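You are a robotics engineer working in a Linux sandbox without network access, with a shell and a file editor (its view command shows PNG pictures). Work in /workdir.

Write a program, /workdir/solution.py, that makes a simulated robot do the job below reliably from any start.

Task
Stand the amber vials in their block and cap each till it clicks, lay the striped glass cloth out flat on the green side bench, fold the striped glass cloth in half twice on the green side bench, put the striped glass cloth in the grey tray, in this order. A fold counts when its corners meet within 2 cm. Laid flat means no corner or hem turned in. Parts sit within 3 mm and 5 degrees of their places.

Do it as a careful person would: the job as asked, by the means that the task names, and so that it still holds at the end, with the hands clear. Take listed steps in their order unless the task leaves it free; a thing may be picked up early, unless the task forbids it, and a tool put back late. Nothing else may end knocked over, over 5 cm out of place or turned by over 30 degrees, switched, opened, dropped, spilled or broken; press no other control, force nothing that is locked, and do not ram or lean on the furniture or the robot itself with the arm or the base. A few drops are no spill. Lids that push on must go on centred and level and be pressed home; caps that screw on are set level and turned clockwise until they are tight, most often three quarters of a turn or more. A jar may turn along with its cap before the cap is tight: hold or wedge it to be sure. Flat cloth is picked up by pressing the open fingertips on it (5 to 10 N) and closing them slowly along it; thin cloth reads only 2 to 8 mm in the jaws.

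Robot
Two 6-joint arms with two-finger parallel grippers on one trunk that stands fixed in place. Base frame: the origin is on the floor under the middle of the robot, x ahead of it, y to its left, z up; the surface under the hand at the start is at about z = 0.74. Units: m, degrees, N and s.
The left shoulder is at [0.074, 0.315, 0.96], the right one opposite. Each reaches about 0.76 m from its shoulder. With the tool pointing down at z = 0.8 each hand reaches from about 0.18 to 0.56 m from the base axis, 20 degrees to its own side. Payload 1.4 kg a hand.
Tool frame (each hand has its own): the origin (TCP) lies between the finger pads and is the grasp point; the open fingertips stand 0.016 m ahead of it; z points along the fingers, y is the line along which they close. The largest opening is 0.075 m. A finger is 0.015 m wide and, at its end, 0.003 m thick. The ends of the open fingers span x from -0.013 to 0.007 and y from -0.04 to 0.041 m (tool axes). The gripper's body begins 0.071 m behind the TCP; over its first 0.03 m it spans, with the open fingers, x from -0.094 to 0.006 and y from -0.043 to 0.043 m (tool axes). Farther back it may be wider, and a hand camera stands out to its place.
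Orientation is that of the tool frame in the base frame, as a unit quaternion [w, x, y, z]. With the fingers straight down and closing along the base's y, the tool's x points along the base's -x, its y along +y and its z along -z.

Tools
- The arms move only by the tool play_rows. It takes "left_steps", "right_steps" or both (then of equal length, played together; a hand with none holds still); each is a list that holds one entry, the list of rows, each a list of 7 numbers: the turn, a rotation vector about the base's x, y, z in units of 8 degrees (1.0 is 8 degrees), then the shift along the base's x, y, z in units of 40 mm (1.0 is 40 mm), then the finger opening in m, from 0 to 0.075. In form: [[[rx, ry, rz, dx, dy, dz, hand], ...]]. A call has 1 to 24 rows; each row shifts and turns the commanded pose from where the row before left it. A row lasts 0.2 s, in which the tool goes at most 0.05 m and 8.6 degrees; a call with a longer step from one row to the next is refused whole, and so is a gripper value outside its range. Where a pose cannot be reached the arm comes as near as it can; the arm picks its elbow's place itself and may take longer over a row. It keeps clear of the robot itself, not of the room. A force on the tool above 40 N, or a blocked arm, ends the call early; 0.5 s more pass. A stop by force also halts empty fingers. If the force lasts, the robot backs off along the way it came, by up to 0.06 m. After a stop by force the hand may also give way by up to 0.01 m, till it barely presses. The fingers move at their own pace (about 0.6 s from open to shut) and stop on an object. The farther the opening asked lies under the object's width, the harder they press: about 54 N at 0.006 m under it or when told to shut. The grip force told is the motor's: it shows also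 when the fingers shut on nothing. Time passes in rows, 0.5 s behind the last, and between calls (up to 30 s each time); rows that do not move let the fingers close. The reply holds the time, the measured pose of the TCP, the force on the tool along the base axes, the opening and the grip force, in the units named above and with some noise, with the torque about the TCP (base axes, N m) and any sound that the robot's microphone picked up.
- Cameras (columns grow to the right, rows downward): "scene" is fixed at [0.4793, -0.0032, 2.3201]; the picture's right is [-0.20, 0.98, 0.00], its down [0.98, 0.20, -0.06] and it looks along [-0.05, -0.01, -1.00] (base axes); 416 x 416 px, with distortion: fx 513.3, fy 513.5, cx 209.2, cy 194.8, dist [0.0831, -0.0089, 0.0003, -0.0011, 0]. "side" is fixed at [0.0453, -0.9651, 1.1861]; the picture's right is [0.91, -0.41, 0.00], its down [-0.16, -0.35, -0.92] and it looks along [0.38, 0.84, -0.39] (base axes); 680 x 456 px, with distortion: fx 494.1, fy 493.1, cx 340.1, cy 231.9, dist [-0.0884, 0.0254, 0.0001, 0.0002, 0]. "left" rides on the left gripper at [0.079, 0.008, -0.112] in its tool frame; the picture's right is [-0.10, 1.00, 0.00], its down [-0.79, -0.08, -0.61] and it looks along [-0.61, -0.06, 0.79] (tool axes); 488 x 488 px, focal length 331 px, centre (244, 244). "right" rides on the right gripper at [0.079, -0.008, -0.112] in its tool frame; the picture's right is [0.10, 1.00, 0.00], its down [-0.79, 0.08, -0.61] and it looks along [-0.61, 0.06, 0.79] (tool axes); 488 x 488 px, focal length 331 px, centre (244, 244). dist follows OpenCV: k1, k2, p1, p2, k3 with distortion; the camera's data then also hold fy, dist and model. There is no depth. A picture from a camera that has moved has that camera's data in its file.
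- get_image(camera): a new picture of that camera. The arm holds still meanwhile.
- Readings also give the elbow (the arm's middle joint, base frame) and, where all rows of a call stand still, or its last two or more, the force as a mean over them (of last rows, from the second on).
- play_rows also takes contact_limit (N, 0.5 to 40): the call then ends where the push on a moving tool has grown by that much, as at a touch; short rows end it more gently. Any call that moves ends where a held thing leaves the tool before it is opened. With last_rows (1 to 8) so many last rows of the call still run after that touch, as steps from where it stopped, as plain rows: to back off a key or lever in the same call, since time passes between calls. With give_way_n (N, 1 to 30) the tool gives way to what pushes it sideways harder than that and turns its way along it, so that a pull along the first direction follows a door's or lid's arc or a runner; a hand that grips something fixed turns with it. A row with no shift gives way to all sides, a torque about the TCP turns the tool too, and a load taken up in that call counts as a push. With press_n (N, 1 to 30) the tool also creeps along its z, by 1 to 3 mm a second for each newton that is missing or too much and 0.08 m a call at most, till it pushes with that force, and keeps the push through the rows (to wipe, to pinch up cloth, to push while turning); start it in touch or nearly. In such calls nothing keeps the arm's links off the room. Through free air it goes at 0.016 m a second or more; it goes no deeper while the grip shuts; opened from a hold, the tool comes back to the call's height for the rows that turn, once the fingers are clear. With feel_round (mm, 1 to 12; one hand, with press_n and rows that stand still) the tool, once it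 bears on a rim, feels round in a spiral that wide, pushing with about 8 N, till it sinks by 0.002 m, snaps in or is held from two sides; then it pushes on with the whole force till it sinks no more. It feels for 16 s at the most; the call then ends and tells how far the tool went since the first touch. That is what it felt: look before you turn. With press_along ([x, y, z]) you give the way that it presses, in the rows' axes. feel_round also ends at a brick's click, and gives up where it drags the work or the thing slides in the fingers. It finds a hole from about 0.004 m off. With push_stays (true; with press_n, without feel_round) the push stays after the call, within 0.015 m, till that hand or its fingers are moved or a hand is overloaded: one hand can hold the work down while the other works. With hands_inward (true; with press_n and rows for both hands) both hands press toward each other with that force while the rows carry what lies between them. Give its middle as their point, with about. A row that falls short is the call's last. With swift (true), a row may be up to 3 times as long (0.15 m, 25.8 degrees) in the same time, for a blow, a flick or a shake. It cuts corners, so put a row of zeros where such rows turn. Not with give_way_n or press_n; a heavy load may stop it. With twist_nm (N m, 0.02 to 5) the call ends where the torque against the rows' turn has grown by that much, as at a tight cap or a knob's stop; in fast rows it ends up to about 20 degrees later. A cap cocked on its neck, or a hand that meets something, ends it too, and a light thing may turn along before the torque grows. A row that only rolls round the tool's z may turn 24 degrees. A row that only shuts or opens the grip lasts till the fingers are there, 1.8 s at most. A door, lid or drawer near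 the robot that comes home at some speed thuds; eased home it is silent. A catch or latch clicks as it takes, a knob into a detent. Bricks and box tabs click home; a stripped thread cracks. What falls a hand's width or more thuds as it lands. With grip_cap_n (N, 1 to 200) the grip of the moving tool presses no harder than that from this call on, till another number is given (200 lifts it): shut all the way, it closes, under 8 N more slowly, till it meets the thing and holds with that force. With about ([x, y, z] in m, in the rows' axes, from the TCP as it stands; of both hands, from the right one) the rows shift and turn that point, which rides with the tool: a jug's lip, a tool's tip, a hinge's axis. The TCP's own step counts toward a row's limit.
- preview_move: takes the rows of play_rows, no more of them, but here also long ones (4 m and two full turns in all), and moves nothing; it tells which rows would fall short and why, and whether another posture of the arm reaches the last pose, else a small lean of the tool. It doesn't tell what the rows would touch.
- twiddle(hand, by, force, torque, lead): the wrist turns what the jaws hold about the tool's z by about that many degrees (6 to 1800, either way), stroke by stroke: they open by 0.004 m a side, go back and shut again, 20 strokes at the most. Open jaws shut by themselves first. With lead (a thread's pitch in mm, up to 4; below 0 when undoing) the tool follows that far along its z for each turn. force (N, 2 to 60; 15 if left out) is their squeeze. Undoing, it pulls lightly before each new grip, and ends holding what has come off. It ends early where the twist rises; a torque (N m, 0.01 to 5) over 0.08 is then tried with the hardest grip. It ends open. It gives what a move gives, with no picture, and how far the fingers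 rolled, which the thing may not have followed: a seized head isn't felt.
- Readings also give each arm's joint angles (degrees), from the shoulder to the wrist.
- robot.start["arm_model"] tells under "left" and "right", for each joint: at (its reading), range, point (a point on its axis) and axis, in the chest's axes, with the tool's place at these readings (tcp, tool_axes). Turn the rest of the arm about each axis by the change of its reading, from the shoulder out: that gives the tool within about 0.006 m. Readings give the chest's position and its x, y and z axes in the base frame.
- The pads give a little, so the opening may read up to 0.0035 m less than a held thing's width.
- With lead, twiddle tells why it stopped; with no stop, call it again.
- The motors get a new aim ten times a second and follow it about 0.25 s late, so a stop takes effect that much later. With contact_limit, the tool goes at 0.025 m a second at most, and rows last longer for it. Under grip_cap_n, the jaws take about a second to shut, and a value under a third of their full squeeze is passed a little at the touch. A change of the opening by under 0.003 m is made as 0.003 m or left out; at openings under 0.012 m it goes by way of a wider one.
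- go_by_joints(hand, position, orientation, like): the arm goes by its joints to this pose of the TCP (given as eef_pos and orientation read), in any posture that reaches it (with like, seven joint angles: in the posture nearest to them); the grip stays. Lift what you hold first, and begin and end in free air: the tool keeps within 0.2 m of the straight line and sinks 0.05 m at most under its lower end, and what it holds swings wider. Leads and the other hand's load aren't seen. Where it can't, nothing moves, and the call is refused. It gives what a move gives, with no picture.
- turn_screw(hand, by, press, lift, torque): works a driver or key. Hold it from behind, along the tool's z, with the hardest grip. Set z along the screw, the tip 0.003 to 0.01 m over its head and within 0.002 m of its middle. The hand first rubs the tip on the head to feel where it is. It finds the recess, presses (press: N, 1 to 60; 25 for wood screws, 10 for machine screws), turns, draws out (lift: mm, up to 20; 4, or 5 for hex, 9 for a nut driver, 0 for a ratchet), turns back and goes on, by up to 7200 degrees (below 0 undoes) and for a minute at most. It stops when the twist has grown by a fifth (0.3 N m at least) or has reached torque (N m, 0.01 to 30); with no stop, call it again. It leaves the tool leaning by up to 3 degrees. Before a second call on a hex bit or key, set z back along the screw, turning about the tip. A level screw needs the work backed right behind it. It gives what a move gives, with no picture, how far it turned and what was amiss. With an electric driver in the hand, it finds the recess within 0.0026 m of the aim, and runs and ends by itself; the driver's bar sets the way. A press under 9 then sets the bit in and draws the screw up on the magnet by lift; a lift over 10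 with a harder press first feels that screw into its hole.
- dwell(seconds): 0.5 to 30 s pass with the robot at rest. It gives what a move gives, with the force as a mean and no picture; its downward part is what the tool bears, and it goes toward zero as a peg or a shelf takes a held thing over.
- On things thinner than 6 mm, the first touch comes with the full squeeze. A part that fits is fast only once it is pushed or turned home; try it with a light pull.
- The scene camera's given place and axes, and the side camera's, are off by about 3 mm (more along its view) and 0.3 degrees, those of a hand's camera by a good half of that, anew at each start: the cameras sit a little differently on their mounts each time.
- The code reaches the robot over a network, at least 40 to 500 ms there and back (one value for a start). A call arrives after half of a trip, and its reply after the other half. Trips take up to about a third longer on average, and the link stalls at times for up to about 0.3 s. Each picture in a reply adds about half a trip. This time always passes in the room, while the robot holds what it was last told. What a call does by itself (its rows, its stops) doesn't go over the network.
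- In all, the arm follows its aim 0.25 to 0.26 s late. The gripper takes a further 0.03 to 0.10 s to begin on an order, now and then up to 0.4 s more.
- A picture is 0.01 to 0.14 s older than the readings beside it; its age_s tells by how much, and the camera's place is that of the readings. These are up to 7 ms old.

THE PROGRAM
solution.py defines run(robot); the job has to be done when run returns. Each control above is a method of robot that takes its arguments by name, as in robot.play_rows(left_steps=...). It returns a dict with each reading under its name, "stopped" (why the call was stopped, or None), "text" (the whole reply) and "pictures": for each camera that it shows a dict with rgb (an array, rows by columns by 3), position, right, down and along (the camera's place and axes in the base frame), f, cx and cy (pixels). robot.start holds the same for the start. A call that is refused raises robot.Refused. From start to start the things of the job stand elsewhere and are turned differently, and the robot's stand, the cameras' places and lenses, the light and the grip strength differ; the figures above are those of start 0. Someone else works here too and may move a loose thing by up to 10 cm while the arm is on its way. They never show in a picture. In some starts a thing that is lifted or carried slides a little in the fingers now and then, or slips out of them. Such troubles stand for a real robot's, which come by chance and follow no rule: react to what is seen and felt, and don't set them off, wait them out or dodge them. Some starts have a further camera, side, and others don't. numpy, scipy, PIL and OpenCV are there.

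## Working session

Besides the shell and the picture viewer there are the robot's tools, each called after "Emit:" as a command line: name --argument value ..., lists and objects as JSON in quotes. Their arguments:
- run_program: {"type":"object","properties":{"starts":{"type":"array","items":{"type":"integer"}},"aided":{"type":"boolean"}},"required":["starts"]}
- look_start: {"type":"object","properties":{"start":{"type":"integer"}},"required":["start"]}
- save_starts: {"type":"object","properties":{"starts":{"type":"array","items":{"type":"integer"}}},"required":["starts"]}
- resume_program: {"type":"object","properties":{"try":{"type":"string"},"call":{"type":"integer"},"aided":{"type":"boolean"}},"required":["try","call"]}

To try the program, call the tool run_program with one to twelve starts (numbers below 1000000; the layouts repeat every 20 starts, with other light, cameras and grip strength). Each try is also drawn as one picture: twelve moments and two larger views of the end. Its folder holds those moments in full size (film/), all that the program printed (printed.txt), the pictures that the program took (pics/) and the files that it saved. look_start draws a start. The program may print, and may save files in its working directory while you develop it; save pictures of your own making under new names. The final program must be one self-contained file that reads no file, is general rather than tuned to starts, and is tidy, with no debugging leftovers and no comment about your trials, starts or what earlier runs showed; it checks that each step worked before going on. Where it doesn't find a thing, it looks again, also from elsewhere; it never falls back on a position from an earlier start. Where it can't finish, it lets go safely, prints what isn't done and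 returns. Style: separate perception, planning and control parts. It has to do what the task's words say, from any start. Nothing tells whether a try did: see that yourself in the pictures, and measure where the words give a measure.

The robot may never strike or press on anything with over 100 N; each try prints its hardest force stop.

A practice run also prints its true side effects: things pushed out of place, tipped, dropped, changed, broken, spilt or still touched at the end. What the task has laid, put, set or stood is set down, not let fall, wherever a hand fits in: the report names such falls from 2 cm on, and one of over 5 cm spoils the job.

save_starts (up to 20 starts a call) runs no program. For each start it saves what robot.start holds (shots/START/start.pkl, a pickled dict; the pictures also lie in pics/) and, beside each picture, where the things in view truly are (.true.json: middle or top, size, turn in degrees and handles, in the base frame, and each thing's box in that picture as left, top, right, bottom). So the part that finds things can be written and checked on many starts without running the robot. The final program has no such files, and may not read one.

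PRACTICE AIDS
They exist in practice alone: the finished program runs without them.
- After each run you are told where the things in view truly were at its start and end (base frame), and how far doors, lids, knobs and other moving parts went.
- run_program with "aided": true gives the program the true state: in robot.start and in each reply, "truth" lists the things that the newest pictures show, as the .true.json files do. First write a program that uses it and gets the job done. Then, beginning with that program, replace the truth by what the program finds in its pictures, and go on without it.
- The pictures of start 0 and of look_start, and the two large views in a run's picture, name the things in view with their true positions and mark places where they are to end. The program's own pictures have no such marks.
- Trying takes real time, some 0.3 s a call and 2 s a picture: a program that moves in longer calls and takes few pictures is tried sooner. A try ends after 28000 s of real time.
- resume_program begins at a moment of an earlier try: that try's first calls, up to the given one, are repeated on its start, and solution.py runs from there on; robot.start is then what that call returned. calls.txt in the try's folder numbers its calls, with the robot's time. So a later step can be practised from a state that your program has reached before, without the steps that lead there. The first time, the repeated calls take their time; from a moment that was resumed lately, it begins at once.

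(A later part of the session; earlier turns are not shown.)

View /workdir/dev/m0.png

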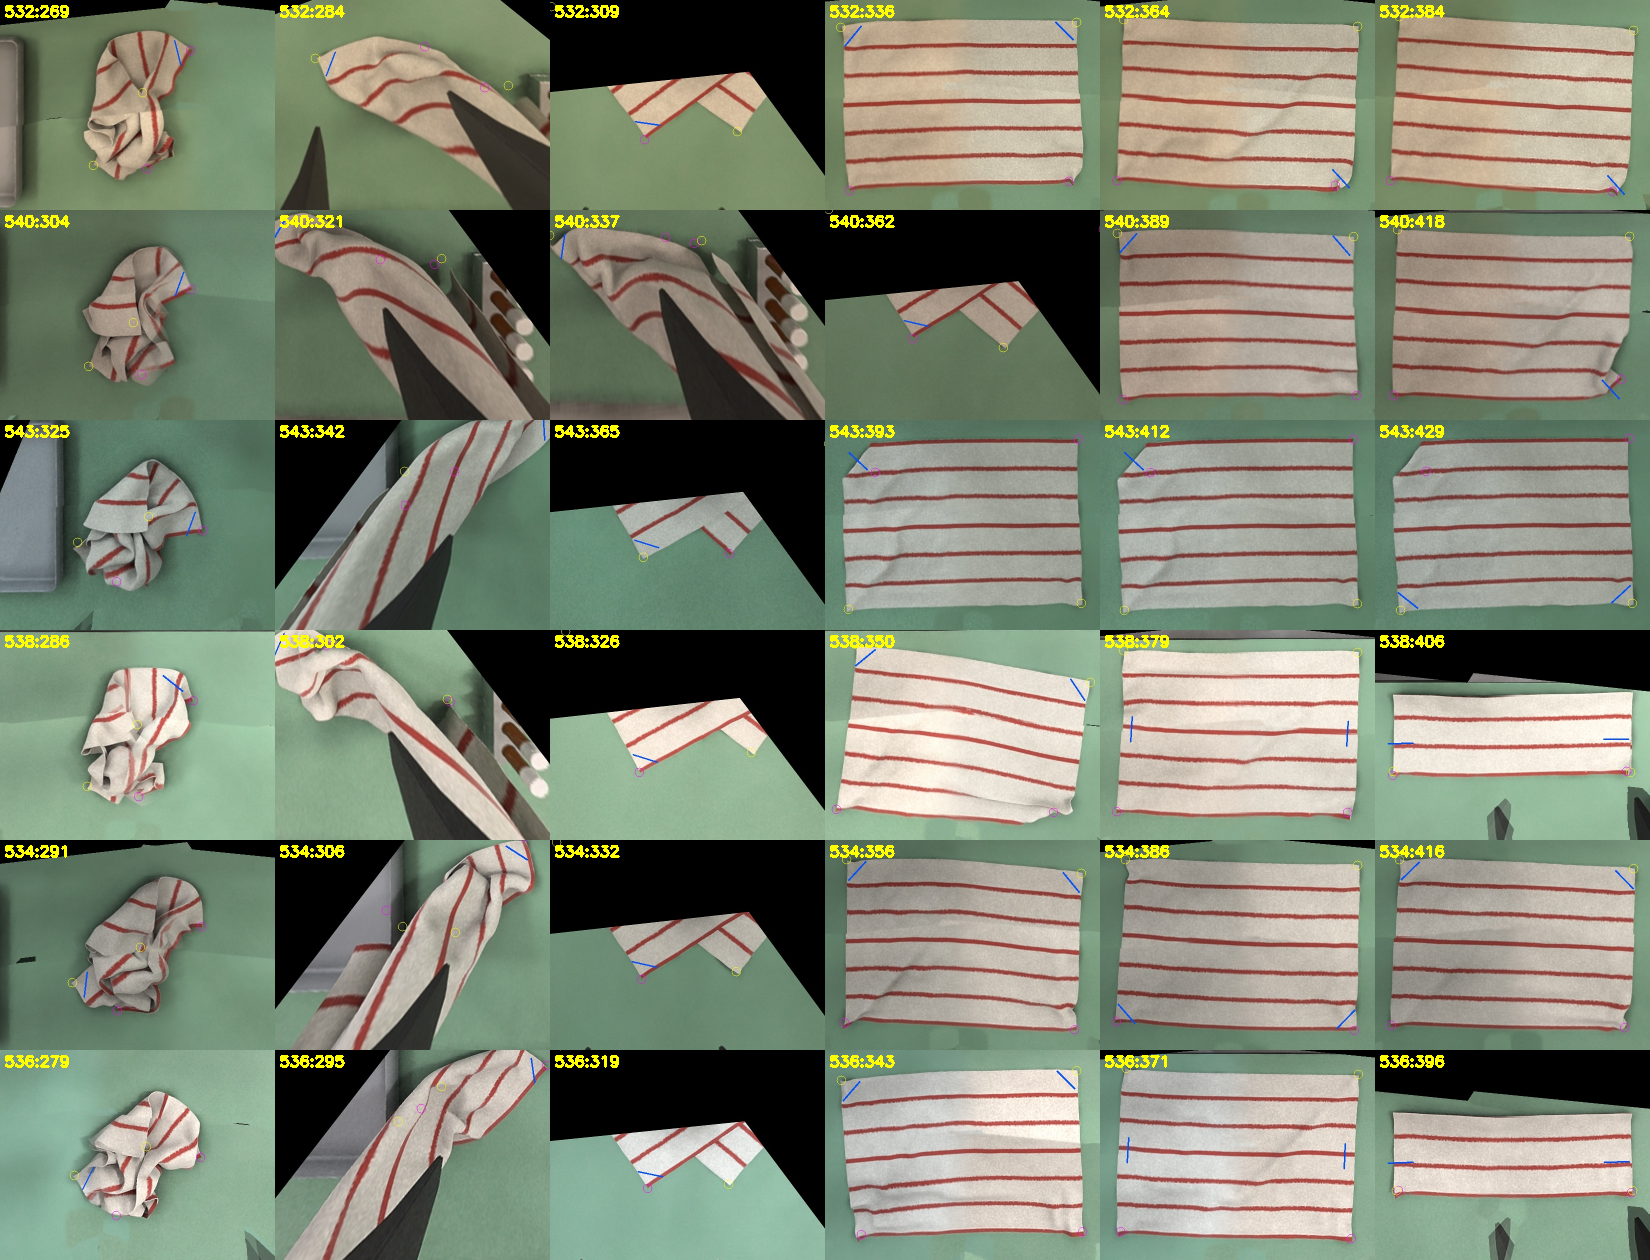

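```bash
cd /workdir && cp -r src src_033 2>/dev/null; wc -l src/* dev/x_log.py dev/e32.py dev/e33.py; cat dev/mk.sh; cat src/e_ucloth.py
```

```text
   214 src/a_geom.py
   165 src/b_cam.py
   220 src/b_survey.py
   146 src/b_things.py
   250 src/b_ucloth.py
   152 src/c_plan.py
   317 src/c_uplan.py
   169 src/d_ctrl.py
   167 src/d_ucloth.py
   373 src/e_job.py
   459 src/e_ucloth.py
   100 dev/x_log.py
    32 dev/e32.py
    76 dev/e33.py
  2840 total
#!/bin/bash
# mk.sh exp [rundir]: builds solution.py for an experiment
cd /workdir
cat src/a_geom.py src/b_cam.py src/b_survey.py src/b_things.py $(ls src/b_u*.py src/[c-e]_*.py 2>/dev/null) dev/x_log.py > solution.py
if [ -n "$2" ]; then python3 - "$2" >> solution.py <<'PY'
import pickle,sys
s=pickle.load(open(sys.argv[1]+'/log.pkl','rb'))[0][2]
print('START0=',repr(pickle.dumps(s)))
PY
fi
cat dev/$1.py >> solution.py
python3 -m py_compile solution.py


# =====================================================================================================
# The job: making room for the cloth
# =====================================================================================================

OPT = dict(nip=0.06, margin=0.01, press=13.0, ahead=0.0, full=0.485, bias=0.008, over=0.08, top=0.036, span=0.03, skim=0.005, inside=0.01, iron=10.0, lean1=22, wide1=0.05, slack=1.0, roll=58.0, drift=0.005, under=0.016,
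           path=((0.25, 0.076, 25), (0.5, 0.12, 60), (0.72, 0.1, 85), (0.92, 0.045, 62), (1, 0.011, 55)))


class Mover:
    """Slides the tray or the block along the bench, and back again."""

    def __init__(self, tips, mark, hand):
        self.tips, self.arms, self.model, self.hand = tips, tips.arms, tips.arms.model[hand], hand
        self.mark, self.home = mark, None
        if hand == "right":
            self.name, self.size, self.top = "tray", TRAY_SIZE, TRAY_TOP - 0.01
            self.handle, self.heading, self.width = vec(0, TRAY_SIZE[1] / 2 - 0.003, BENCH_Z + 0.012), 0.0, 0.003
        else:
            self.name, self.size, self.top = "block", BLOCK_SIZE, BLOCK_TOP
            self.handle, self.heading, self.width = vec(0, 0, BENCH_Z + 0.007), -90.0, BLOCK_SIZE[0]

    def rim(self):
        return self.mark.placed(rectangle(self.size, self.top, 0.01, 0.0)[0])

    def fits(self, view):
        view = copy.copy(view)
        view.clear = view.clear.copy()
        if self.name == "block":
            hide_vials(view, self.mark)
        return self.mark.follow(view, (14, 8, 4, 2)) > 0.5

    def find(self):
        """Looks where it stands now."""
        mark, before = self.mark, self.mark.pose
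        for turn in (0, 30, -30):
            pose = gaze(self.model, at_height(before, self.top), 0.2 + 0.8 * max(self.size), turn, 0, 130)
            if pose is None:
                continue
            self.tips.go({self.hand: pose})
            view = self.arms.picture(self.hand)
            for start in (before, None):
                mark.pose = find_box(view, self.size, self.top, np.degrees(before[2]) + np.arange(-90, 90, 5))[1] if start is None else start
                if mark.pose is not None and self.fits(view):
                    note(self.name, mark.pose, turn, start is None)
                    return
        mark.pose = before
        raise Trouble("the %s was not found" % self.name)

    def slide(self, goal):
        arms, hand, wide = self.arms, self.hand, min(self.width + 0.027, OPEN)
        share, poses = plan_slide(self.model, self.mark, self.handle, self.heading, goal)
        if poses is None:
            raise Trouble("the %s is out of reach" % self.name)
        self.tips.go({hand: (poses[0][0] + 0.035 * UP, poses[0][1])}, wide)
        arms.settle(hand, within=0.002)
        stopped = arms.move(hand, *poses[0], speed=0.04)
        if not stopped and arms.pose(hand)[0][2] < poses[0][0][2] + 0.008:
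            arms.send({hand: [(*arms.told[hand], opening) for opening in (*np.linspace(wide, self.width, 4), 0, 0)]})
            note("  rim", arms.opening(hand))
            if arms.opening(hand) > max(self.width - 0.005, 0.0005):
                arms.through([{hand: pose} for pose in poses[1:]], speed=0.06)
            arms.relax(hand)
            arms.hold({hand: wide}, rows=2)
        arms.move(hand, *moved(self.model, arms.goal[hand], 0.07 * UP), speed=0.08)
        self.mark.pose = self.mark.pose + share * (goal - self.mark.pose)

    def bring(self, goal):
        self.home = self.mark.pose if self.home is None else self.home
        for slack in (1.0, 1.0, 1.0, 1.3, 1.6, 2.0):
            if norm((self.mark.pose - goal) / (0.015, 0.012, 0.08)) < slack:
                return
            if slack < 2:
                self.slide(goal)
                self.find()
        raise Trouble("the %s could not be moved" % self.name)

    def put_back(self):
        if self.home is not None:
            self.find()
            self.bring(self.home)


# =====================================================================================================
# The job: the cloth
# =====================================================================================================

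class ClothWork:
    """Spreads the cloth, folds it twice and puts it in the tray."""

    STEPS = ("lay the cloth flat", "fold the cloth once", "fold the cloth twice", "put the cloth in the tray")
    TIME_ALLOWED = 1800.0

    def __init__(self, place):
        self.arms, self.survey, self.models = place.arms, place.survey, place.models
        self.tips = Fingertips(self.arms)
        self.tray, self.block = Mover(self.tips, self.survey.tray, "right"), Mover(self.tips, self.survey.block, "left")
        self.edge = self.survey.bench.pose[0]
        self.centre = vec(max(self.edge + 0.025, 0.28) + CLOTH_WIDTH / 2, max(self.survey.ends[0] + 0.51, 0.02), BENCH_Z)
        self.crease = vec(max(self.edge + 0.03, 0.3), 0.1, BENCH_Z)
        self.began, self.done, self.trailed = self.arms.reading["t"], dict.fromkeys(self.STEPS, False), 0

    def spot(self, ahead=0.0, left=0.0, height=0.0):
        """A point measured from the middle of the cloth's place."""
        return self.centre + (ahead, left, height)

    def make_room(self):
        """Slides the block and the tray out of the cloth's place."""
        tray, block, ends = self.survey.tray, self.survey.block, self.survey.ends
        self.tips.park(*HANDS)
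        if self.block.home is None and self.block.rim()[:, 1].min() < 0.44:
            self.block.find()
            yaw = -np.radians(nearest_heading(self.models["left"], block.pose, -90))
            self.block.bring(vec(0.59, min(ends[1] - 0.07, 0.43), yaw))
            self.tips.park("left")
        self.tray.find()
        goal = vec(max(self.edge + 0.18, 0.44), max(self.centre[1] - 0.47, ends[0] + 0.105), 0)
        if self.tray.rim()[:, 1].max() > goal[1] + TRAY_SIZE[1] / 2 + 0.01 or norm((tray.pose - goal) / (0.05, 0.1, 0.3)) > 1:
            self.tray.bring(goal)

    def room(self):
        posts = [(x, y, 0.026, VIAL_TOP) for x, y, _ in self.survey.block.placed(hole_centres())]
        return Room(posts + [(x, y, 0.004, TRAY_TOP) for x, y, _ in self.tray.rim()], self.survey)

    def nearer_hand(self, point):
        return min(HANDS, key=lambda hand: self.models[hand].distance(point))

    def views(self, targets, rest=1):
        """Pictures from above of {hand: point}."""
        poses = {h: gaze(self.models[h], p, 0.42, -self.models[h].radial(p), 0, 110) for h, p in targets.items()}
        poses = {hand: pose for hand, pose in poses.items() if pose is not None}
        if poses:
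            self.tips.go(poses)
            self.arms.hold(dict.fromkeys(poses, OPEN), rows=rest)
        return [self.arms.picture(hand) for hand in poses]

    def look(self, hand=None):
        """Maps the cloth, looking on where its outline runs out of sight or where it is not found.

        Both hands look over the cloth's place; the left one alone over the folded cloth, the right one alone into the tray."""
        if hand is None:
            stations = [{h: self.spot(ahead, 0.17 * SIDE[h]) for h in HANDS} for ahead in (-0.11, 0.09)]
        else:
            self.tips.park(other(hand))
            middle = self.crease + 0.075 * AHEAD if hand == "left" else at_height(self.survey.tray.pose, BENCH_Z)
            stations = [{hand: middle + way * (0.14 if hand == "left" else 0.06) * LEFT} for way in (1, -1)]
        views = self.views(stations[0], 7) + self.views(stations[1], 1 if hand is None else 3)
        elsewhere = [at_height(self.survey.tray.pose, BENCH_Z), self.spot(0, 0.45), self.spot(-0.22), self.spot(0.25)]
        for _ in range(6):
            seen = ClothMap(views, self.survey)
            if not seen.found() or self.survey.tray.covers(seen.outline, TRAY_SIZE, 0.015).sum() > 25:
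                seen = ClothMap(views, self.survey, in_tray=True)
            unseen = seen.unseen_rim() if seen.found() else []
            if seen.found() and len(unseen) < 8 or not seen.found() and not elsewhere:
                break
            target = unseen[len(unseen) // 2] if seen.found() else elsewhere.pop(0)
            hand = self.nearer_hand(target)
            self.tips.park(other(hand))
            views += self.views({hand: target}, 4)
        show(seen, "look", views)
        if not seen.found():
            raise Trouble("the cloth was not found")
        quad = Quad(seen); tell_quad(quad)
        return quad

    # ----- spreading -----

    def lay(self, paths, speed=0.2):
        """Takes the hanging cloth to the start of the paths, lets it come to rest and lays it."""
        self.tips.carry({h: shifted(path[0], 0.01 * UP) for h, path in paths.items()}, speed=0.12)
        self.arms.hold(dict.fromkeys(paths, 0.0), rows=4)
        self.tips.carry(*[dict(zip(paths, places)) for places in zip(*paths.values())][1:], speed=speed)

    def trail(self, hand, heading, low):
        """Lets the cloth hang from one hand and draws it along, slowly sinking, so that its lowest tip trails on the bench."""
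        tips, path = self.tips, plan_trail(self.models[hand], SIDE[hand], heading, self.edge, low)
        tips.park(other(hand))
        lifted = vec(*at_height(tips.tip(hand), max(tips.tip(hand)[2], BENCH_Z + 0.3)), tips.angles[hand][0], 0, 0)
        tips.carry({hand: lifted}, {hand: shifted(path[0], 0.15 * unit(at_height(path[-1] - path[0], 0)) + 0.035 * UP)})
        self.lay({hand: path}, 0.16)
        return path[-1][:3], unit(at_height(path[-1] - path[0], 0))

    def find_tail(self, hand, held, way):
        """The hindmost tip of the cloth that trails from the other hand, or None."""
        target = at_height(held, BENCH_Z) - 0.26 * way
        for _ in range(3):
            views = self.views({hand: target}, 6)
            seen = ClothMap(views, self.survey); show(seen, "tail", views)
            if not seen.found():
                return None
            tip = min(seen.tips, key=lambda tip: tip.point @ way - 0.03 * tip.is_corner())
            if norm(tip.point - target) < 0.11:
                return tip
            target = tip.point
        return None

    def take_tail(self, hand, heading, low):
        """Trails the cloth from the other hand till its lowest corner lies open, and pinches that. Tells the heading to hold it with."""
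        for least_match, held_with in ((0.4, heading), (-np.inf, 0.0), (-np.inf, heading), (-np.inf, 0.0)):
            tip = self.find_tail(hand, *self.trail(other(hand), held_with, low))
            note("  tail", low, tip and (np.round(tip.point * 1e3), round(tip.match, 2)))
            if tip is not None and tip.match > least_match:
                taken_with = self.take_tip(hand, tip, tip.inward)
                if taken_with is not None:
                    return taken_with
        raise Trouble("the trailing corner was not caught")

    def take_tip(self, hand, tip, way):
        """Pinches a tip while the other hand holds on. Tells the heading that turns this way toward that hand, or None."""
        turn = wrap(-90 * SIDE[hand] - bearing(way))
        place = plan_pinch(self.models[hand], self.room(), tip.point + 0.028 * tip.inward, bearing(tip.inward), turn)[1]
        try:
            self.tips.pinch({hand: place}, 0.045)
        except Trouble as trouble:
            note("TROUBLE tip", trouble)
            self.tips.release(hand)
            return None
        return place[3] + turn

    def take_upper_hem(self, headings):
        """From the two ends of the laid diagonal, changes one hand over to the far end of the long hem that lies on top.

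        Tells the headings to hold that hem with, or None if the corner was not caught."""
        tips, holder = self.tips, ClothMap([self.arms.picture("scene")], self.survey).upper_hem_holder()
        hand, held = other(holder), at_height(tips.tip(holder), BENCH_Z)
        note("  keep", holder)
        tips.release(hand)
        for _ in range(2):
            views = self.views({hand: held + 0.42 * direction(-57 * SIDE[holder])}, 6)
            seen = ClothMap(views, self.survey); show(seen, "apex", views)
            corner = seen.end_of_upper_hem(held)
            note("  apex", corner and (np.round(corner.point * 1e3), round(corner.match, 2)))
            taken_with = None if corner is None else self.take_tip(hand, corner, corner.long)
            if taken_with is not None:
                return {hand: taken_with, holder: headings[holder] - 40 * SIDE[holder]}
        tips.release(holder)
        return None

    def hang(self, grasp, places, wide):
        """Pinches the cloth, passes it from hand to hand by its lowest tip till two opposite corners are held, and lays it."""
        tips, (holder,) = self.tips, places
        headings, by_corner = {holder: places[holder][3] + grasp.turn(holder)}, grasp.tips[holder].match > 0.35
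        tips.park(other(holder))
        tips.pinch(places, wide + 0.005)
        for passes_left in (2, 1, 0):
            headings[other(holder)] = self.take_tail(other(holder), headings[holder], 0.42 if by_corner else 0.34)
            apart = self.stretch(0.42, headings)
            if apart > OPT["full"] or not passes_left:
                break
            tips.carry(self.pair(self.spot(-0.03, 0, 0.5), 0.24, headings))
            tips.release(holder)
            holder, by_corner = other(holder), True
        self.lay_down(self.pair(self.spot(0.02 - CLOTH_WIDTH / 2, -0.02), apart, headings), -AHEAD, 0.31 if apart < 0.47 else 0.26)
        headings = self.take_upper_hem(headings)
        if headings is not None:
            self.lay_by_hem(headings, -1, 0.045)

    def pair(self, centre, apart, headings, tilt=0.0):
        return {h: turned(self.models[h], centre + SIDE[h] * apart / 2 * LEFT, headings[h], tilt) for h in HANDS}

    def stretch(self, height, headings):
        """Lifts the cloth with both hands and parts them until it is taut. Tells how far apart they then are."""
        tips, centre, apart = self.tips, self.spot(-0.03, 0, height), max(self.tips.apart() - 0.025, 0.23)
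        tips.carry(self.pair(centre, apart, headings))
        while tips.apart() > apart - 0.014 and apart < 0.6:
            apart += 0.025
            tips.carry(self.pair(centre, apart, headings))
        note("  taut %.3f %.3f" % (apart, tips.apart()))
        return tips.apart()

    def lay_down(self, ends, way, top, speed=0.2, lean=0.0):
        """Lays what hangs from the hands, with as long a run as the arms and the bench allow."""
        farthest = min(0.76, self.edge + BENCH_DEPTH - 0.05)
        for run in np.arange(top + 0.17, 0.1, -0.015):
            paths = {h: plan_lay(end, way, top, run, lean) for h, end in ends.items()}
            if all(0.21 < path[0][0] < farthest and reachable(self.models[h], [shifted(path[0], 0.01 * UP)] + path)
                   for h, path in paths.items()):
                break
        note("  lay", way[0], "top %.3f run %.3f" % (top, run))
        self.lay(paths, speed)

    def spread_by(self, grasp, places, wide):
        self.tips.pinch(places, wide)
        self.lay_by_hem({h: places[h][3] + grasp.turn(h) for h in HANDS}, grasp.side, wide)

    def lay_by_hem(self, headings, side, wide):
        """Stretches the long hem that is held, and lays the cloth so that it trails beyond it (side 1) or before it (-1)."""
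        tips = self.tips
        tips.carry({h: shifted(tips.place(h), 0.06 * UP + 0.008 * unit(tips.tip(other(h)) - tips.tip(h))) for h in HANDS})
        apart = self.stretch(0.36, headings)
        self.lay_down(self.pair(self.spot(side * (0.02 - CLOTH_WIDTH / 2)), apart + 0.012, headings), -side * AHEAD, 0.31)
        tips.smooth_out(HANDS, wide)
        self.trailed = side

    def smooth_corner(self, corner, outward):
        """Strokes a corner outward, as nearly along its diagonal as the hand can."""
        hand = self.nearer_hand(corner)
        self.tips.park(other(hand))
        for turn in (0, 12, -12, 25, -25):
            stroke = Stroke(self.models[hand], self.room(), corner - OPT["inside"] * outward, direction(bearing(outward) + turn))
            if stroke.place is not None:
                return self.tips.stroke(hand, stroke, 0.004, 7, 4, 0.016)
        raise Trouble("the corner is out of reach")

    def spread(self):
        """Works on the cloth until it lies flat, or until time is up and it at least lies open."""
        plan = SpreadPlan(self.models)
        while True:
            quad = self.look()
            if plan.is_done(quad) or self.lateness() > 1 and quad.is_open():
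                return quad
            corner = plan.stuck_corner(quad)
            if corner is not None:
                vary("iron", corner)
                self.attempt(self.smooth_corner, *quad.true_corner(corner))
                continue
            choice = plan.choose(quad, self.room())
            if choice is None or self.lateness() > 1.3:
                raise Trouble("the cloth could not be laid flat")
            (grasp, places), self.trailed = choice, 0
            vary("edge" if grasp.side else "hang", grasp)
            if self.attempt(self.spread_by if grasp.side else self.hang, grasp, places, plan.wide):
                plan.worked(grasp, self.trailed)
            else:
                plan.failed(grasp)

    # ----- folding and putting away -----

    def fold_lengthwise(self, quad):
        """Lifts the cloth by the middles of its short hems and lays it down doubled, the crease toward the robot."""
        tips, wide, middles = self.tips, OPT["wide1"], {h: quad.hem_middle(SIDE[h]) for h in HANDS}
        places = {h: bench_place(self.models[h], point + 0.02 * inward, bearing(inward)) for h, (point, inward) in middles.items()}
        note("  midline", [np.round(middles[h][0][:2] * 1e3).tolist() for h in HANDS])
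        tips.pinch(places, wide)
        hang, apart = (CLOTH_WIDTH - wide) / 2, norm((places["left"] - places["right"])[:3]) + 0.004
        ends = self.pair(self.crease, apart, {h: -90 * SIDE[h] for h in HANDS}, PINCH_TILT)
        tips.carry({h: shifted(tips.place(h), (hang + 0.02) * UP) for h in HANDS}, speed=0.1)
        truth("turned", None)
        self.lay_down(ends, -AHEAD, hang + 0.008, 0.12, OPT["lean1"])
        tips.release(*HANDS)

    def fold_across(self, quad):
        """Nips the right end of the doubled cloth and lays it on the left end, looking on the way where that has got to."""
        tips, hand, (edge, inward), (hem, back) = self.tips, "left", quad.end(-1, OPT["ahead"]), quad.end(1, OPT["ahead"])
        nip = Nip(self.models[hand], edge, inward)
        tips.pinch({hand: nip.place}, nip.wide, OPT["press"], nip.sweep)
        start = shifted(nip.place, nip.sweep)
        end = vec(*(hem + (nip.depth - OPT["bias"]) * back), bearing(-back) - 90, start[4], 0)
        note("  nip", np.round(edge * 1e3), np.round(hem * 1e3), np.round(start, 3), np.round(end, 3)); mark_places({0: end})
        *path, last = plan_turnover(start, end)
        tips.carry(*[{hand: place} for place in path[:2]], speed=0.12)
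        tips.carry(*[{hand: place} for place in path[2:]], speed=0.1)
        self.arms.settle(hand, within=0.002)
        offset = edge_offset(self.arms.picture(hand), hem, back)
        truth("over", hand); note("  offset %.1f" % (offset * 1e3))
        tips.carry({hand: shifted(last, 0.5 * offset * back + 0.004 * AHEAD)}, speed=0.1)
        self.arms.settle(hand, within=0.002)
        truth("laid", hand); note("  at", np.round((tips.tip(hand) - end[:3]) * 1e3))
        tips.release(hand)

    def stow(self, quad):
        """Brings the tray beside the folded cloth, takes the cloth by its last crease and draws it into the tray."""
        tips, hand, (edge, inward) = self.tips, "right", quad.end(-1)
        tips.park(other(hand))
        self.tray.find()
        self.tray.bring(vec(quad.centre[0], edge[1] - 0.15 - TRAY_SIZE[0] / 2, np.pi / 2))
        tips.scoop(hand, Scoop(self.models[hand], edge, inward))
        path = [{hand: place} for place in plan_stow(self.survey.tray)]
        tips.carry(*path[:2], speed=0.08)
        truth("carried", hand)
        tips.carry(*path[2:], speed=0.08)
        truth("laid", hand)
        tips.release(hand)

    def is_stowed(self, quad):
        return self.survey.tray.covers(quad.seen.outline, TRAY_SIZE, 0.0).all()

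    # ----- the whole -----

    def lateness(self):
        """How much of the time allowed for the cloth has passed."""
        return (self.arms.reading["t"] - self.began) / self.TIME_ALLOWED

    def attempt(self, step, *arguments):
        """Does a step, and lets go safely if it does not work. Tells whether it did."""
        try:
            step(*arguments)
        except Trouble as trouble:
            note("TROUBLE", trouble)
            self.let_go()
            return False
        return True

    def repeat(self, step, quad, as_before):
        """Does a step and looks at the result, again as long as the cloth lies as before."""
        for _ in range(3):
            vary(step.__name__, None)
            self.attempt(step, quad)
            quad = self.look("right" if step == self.stow else "left")
            if not as_before(quad):
                break
        return quad

    def is_good(self, quad, times):
        """Whether a fold is good enough to go on with; once time is up, any is."""
        note("  mismatch %.2f" % quad.mismatch(times))
        return quad.is_folded(times) and (quad.mismatch(times) < OPT["slack"] or self.lateness() > 1)

    def work_through(self):
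        """One go at all the steps. It ends at the first that did not come out well."""
        done = self.done = dict.fromkeys(self.STEPS, False)
        self.make_room()
        quad = self.spread()
        done[self.STEPS[0]] = quad.is_flat(0.55)
        quad = self.repeat(self.fold_lengthwise, quad, lambda quad: quad.is_flat(0.55))
        if not self.is_good(quad, 1):
            return
        done[self.STEPS[1]] = quad.mismatch(1) < 1.5
        quad = self.repeat(self.fold_across, quad, lambda quad: quad.is_folded(1) and quad.mismatch(1) < 1.5)
        if not self.is_good(quad, 2):
            return
        quad = self.repeat(self.stow, quad, lambda quad: quad.is_folded(2) and not self.is_stowed(quad))
        done[self.STEPS[2]] = quad.mismatch(2) < 1.5
        done[self.STEPS[3]] = self.is_stowed(quad) and self.is_good(quad, 2)

    def run(self):
        for _ in range(12):
            self.attempt(self.work_through)
            if self.done[self.STEPS[3]] or self.lateness() > 1.15:
                break
        for mover in (self.tray, self.block):
            self.done["put the %s back" % mover.name] = any(self.attempt(self.put_back, mover) for _ in range(2))

    def put_back(self, mover):
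        self.tips.park(*HANDS)
        mover.put_back()

    def let_go(self):
        """After a step that did not work: lays down what is held, and frees the hands."""
        arms, tips = self.arms, self.tips
        holders, shut = [hand for hand in HANDS if tips.holds(hand)], [hand for hand in HANDS if arms.jaws[hand] == 0]
        if tips.apart() < 0.26:
            tips.part()
        try:
            if holders and max(tips.tip(hand)[2] for hand in holders) < BENCH_Z + 0.05:
                tips.smooth_out(shut, 0.05)
            elif len(holders) == 1:
                end, way = self.trail(holders[0], -90 * SIDE[holders[0]], 0.34)
                tips.carry({holders[0]: vec(*at_height(end, BENCH_Z + 0.012), *tips.angles[holders[0]])})
            elif holders:
                pairs = [self.pair(self.spot(ahead, 0, height), max(tips.apart() - 0.02, 0.24), dict.fromkeys(HANDS, 0.0))
                         for ahead, height in ((-0.07, 0.35), (0.1, 0.015))]
                tips.carry(*pairs)
        except Trouble as trouble:
            note("TROUBLE in let_go", trouble)
        low = [hand for hand in HANDS if arms.jaws[hand] == 0]
        if low:
            tips.release(*low)
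```

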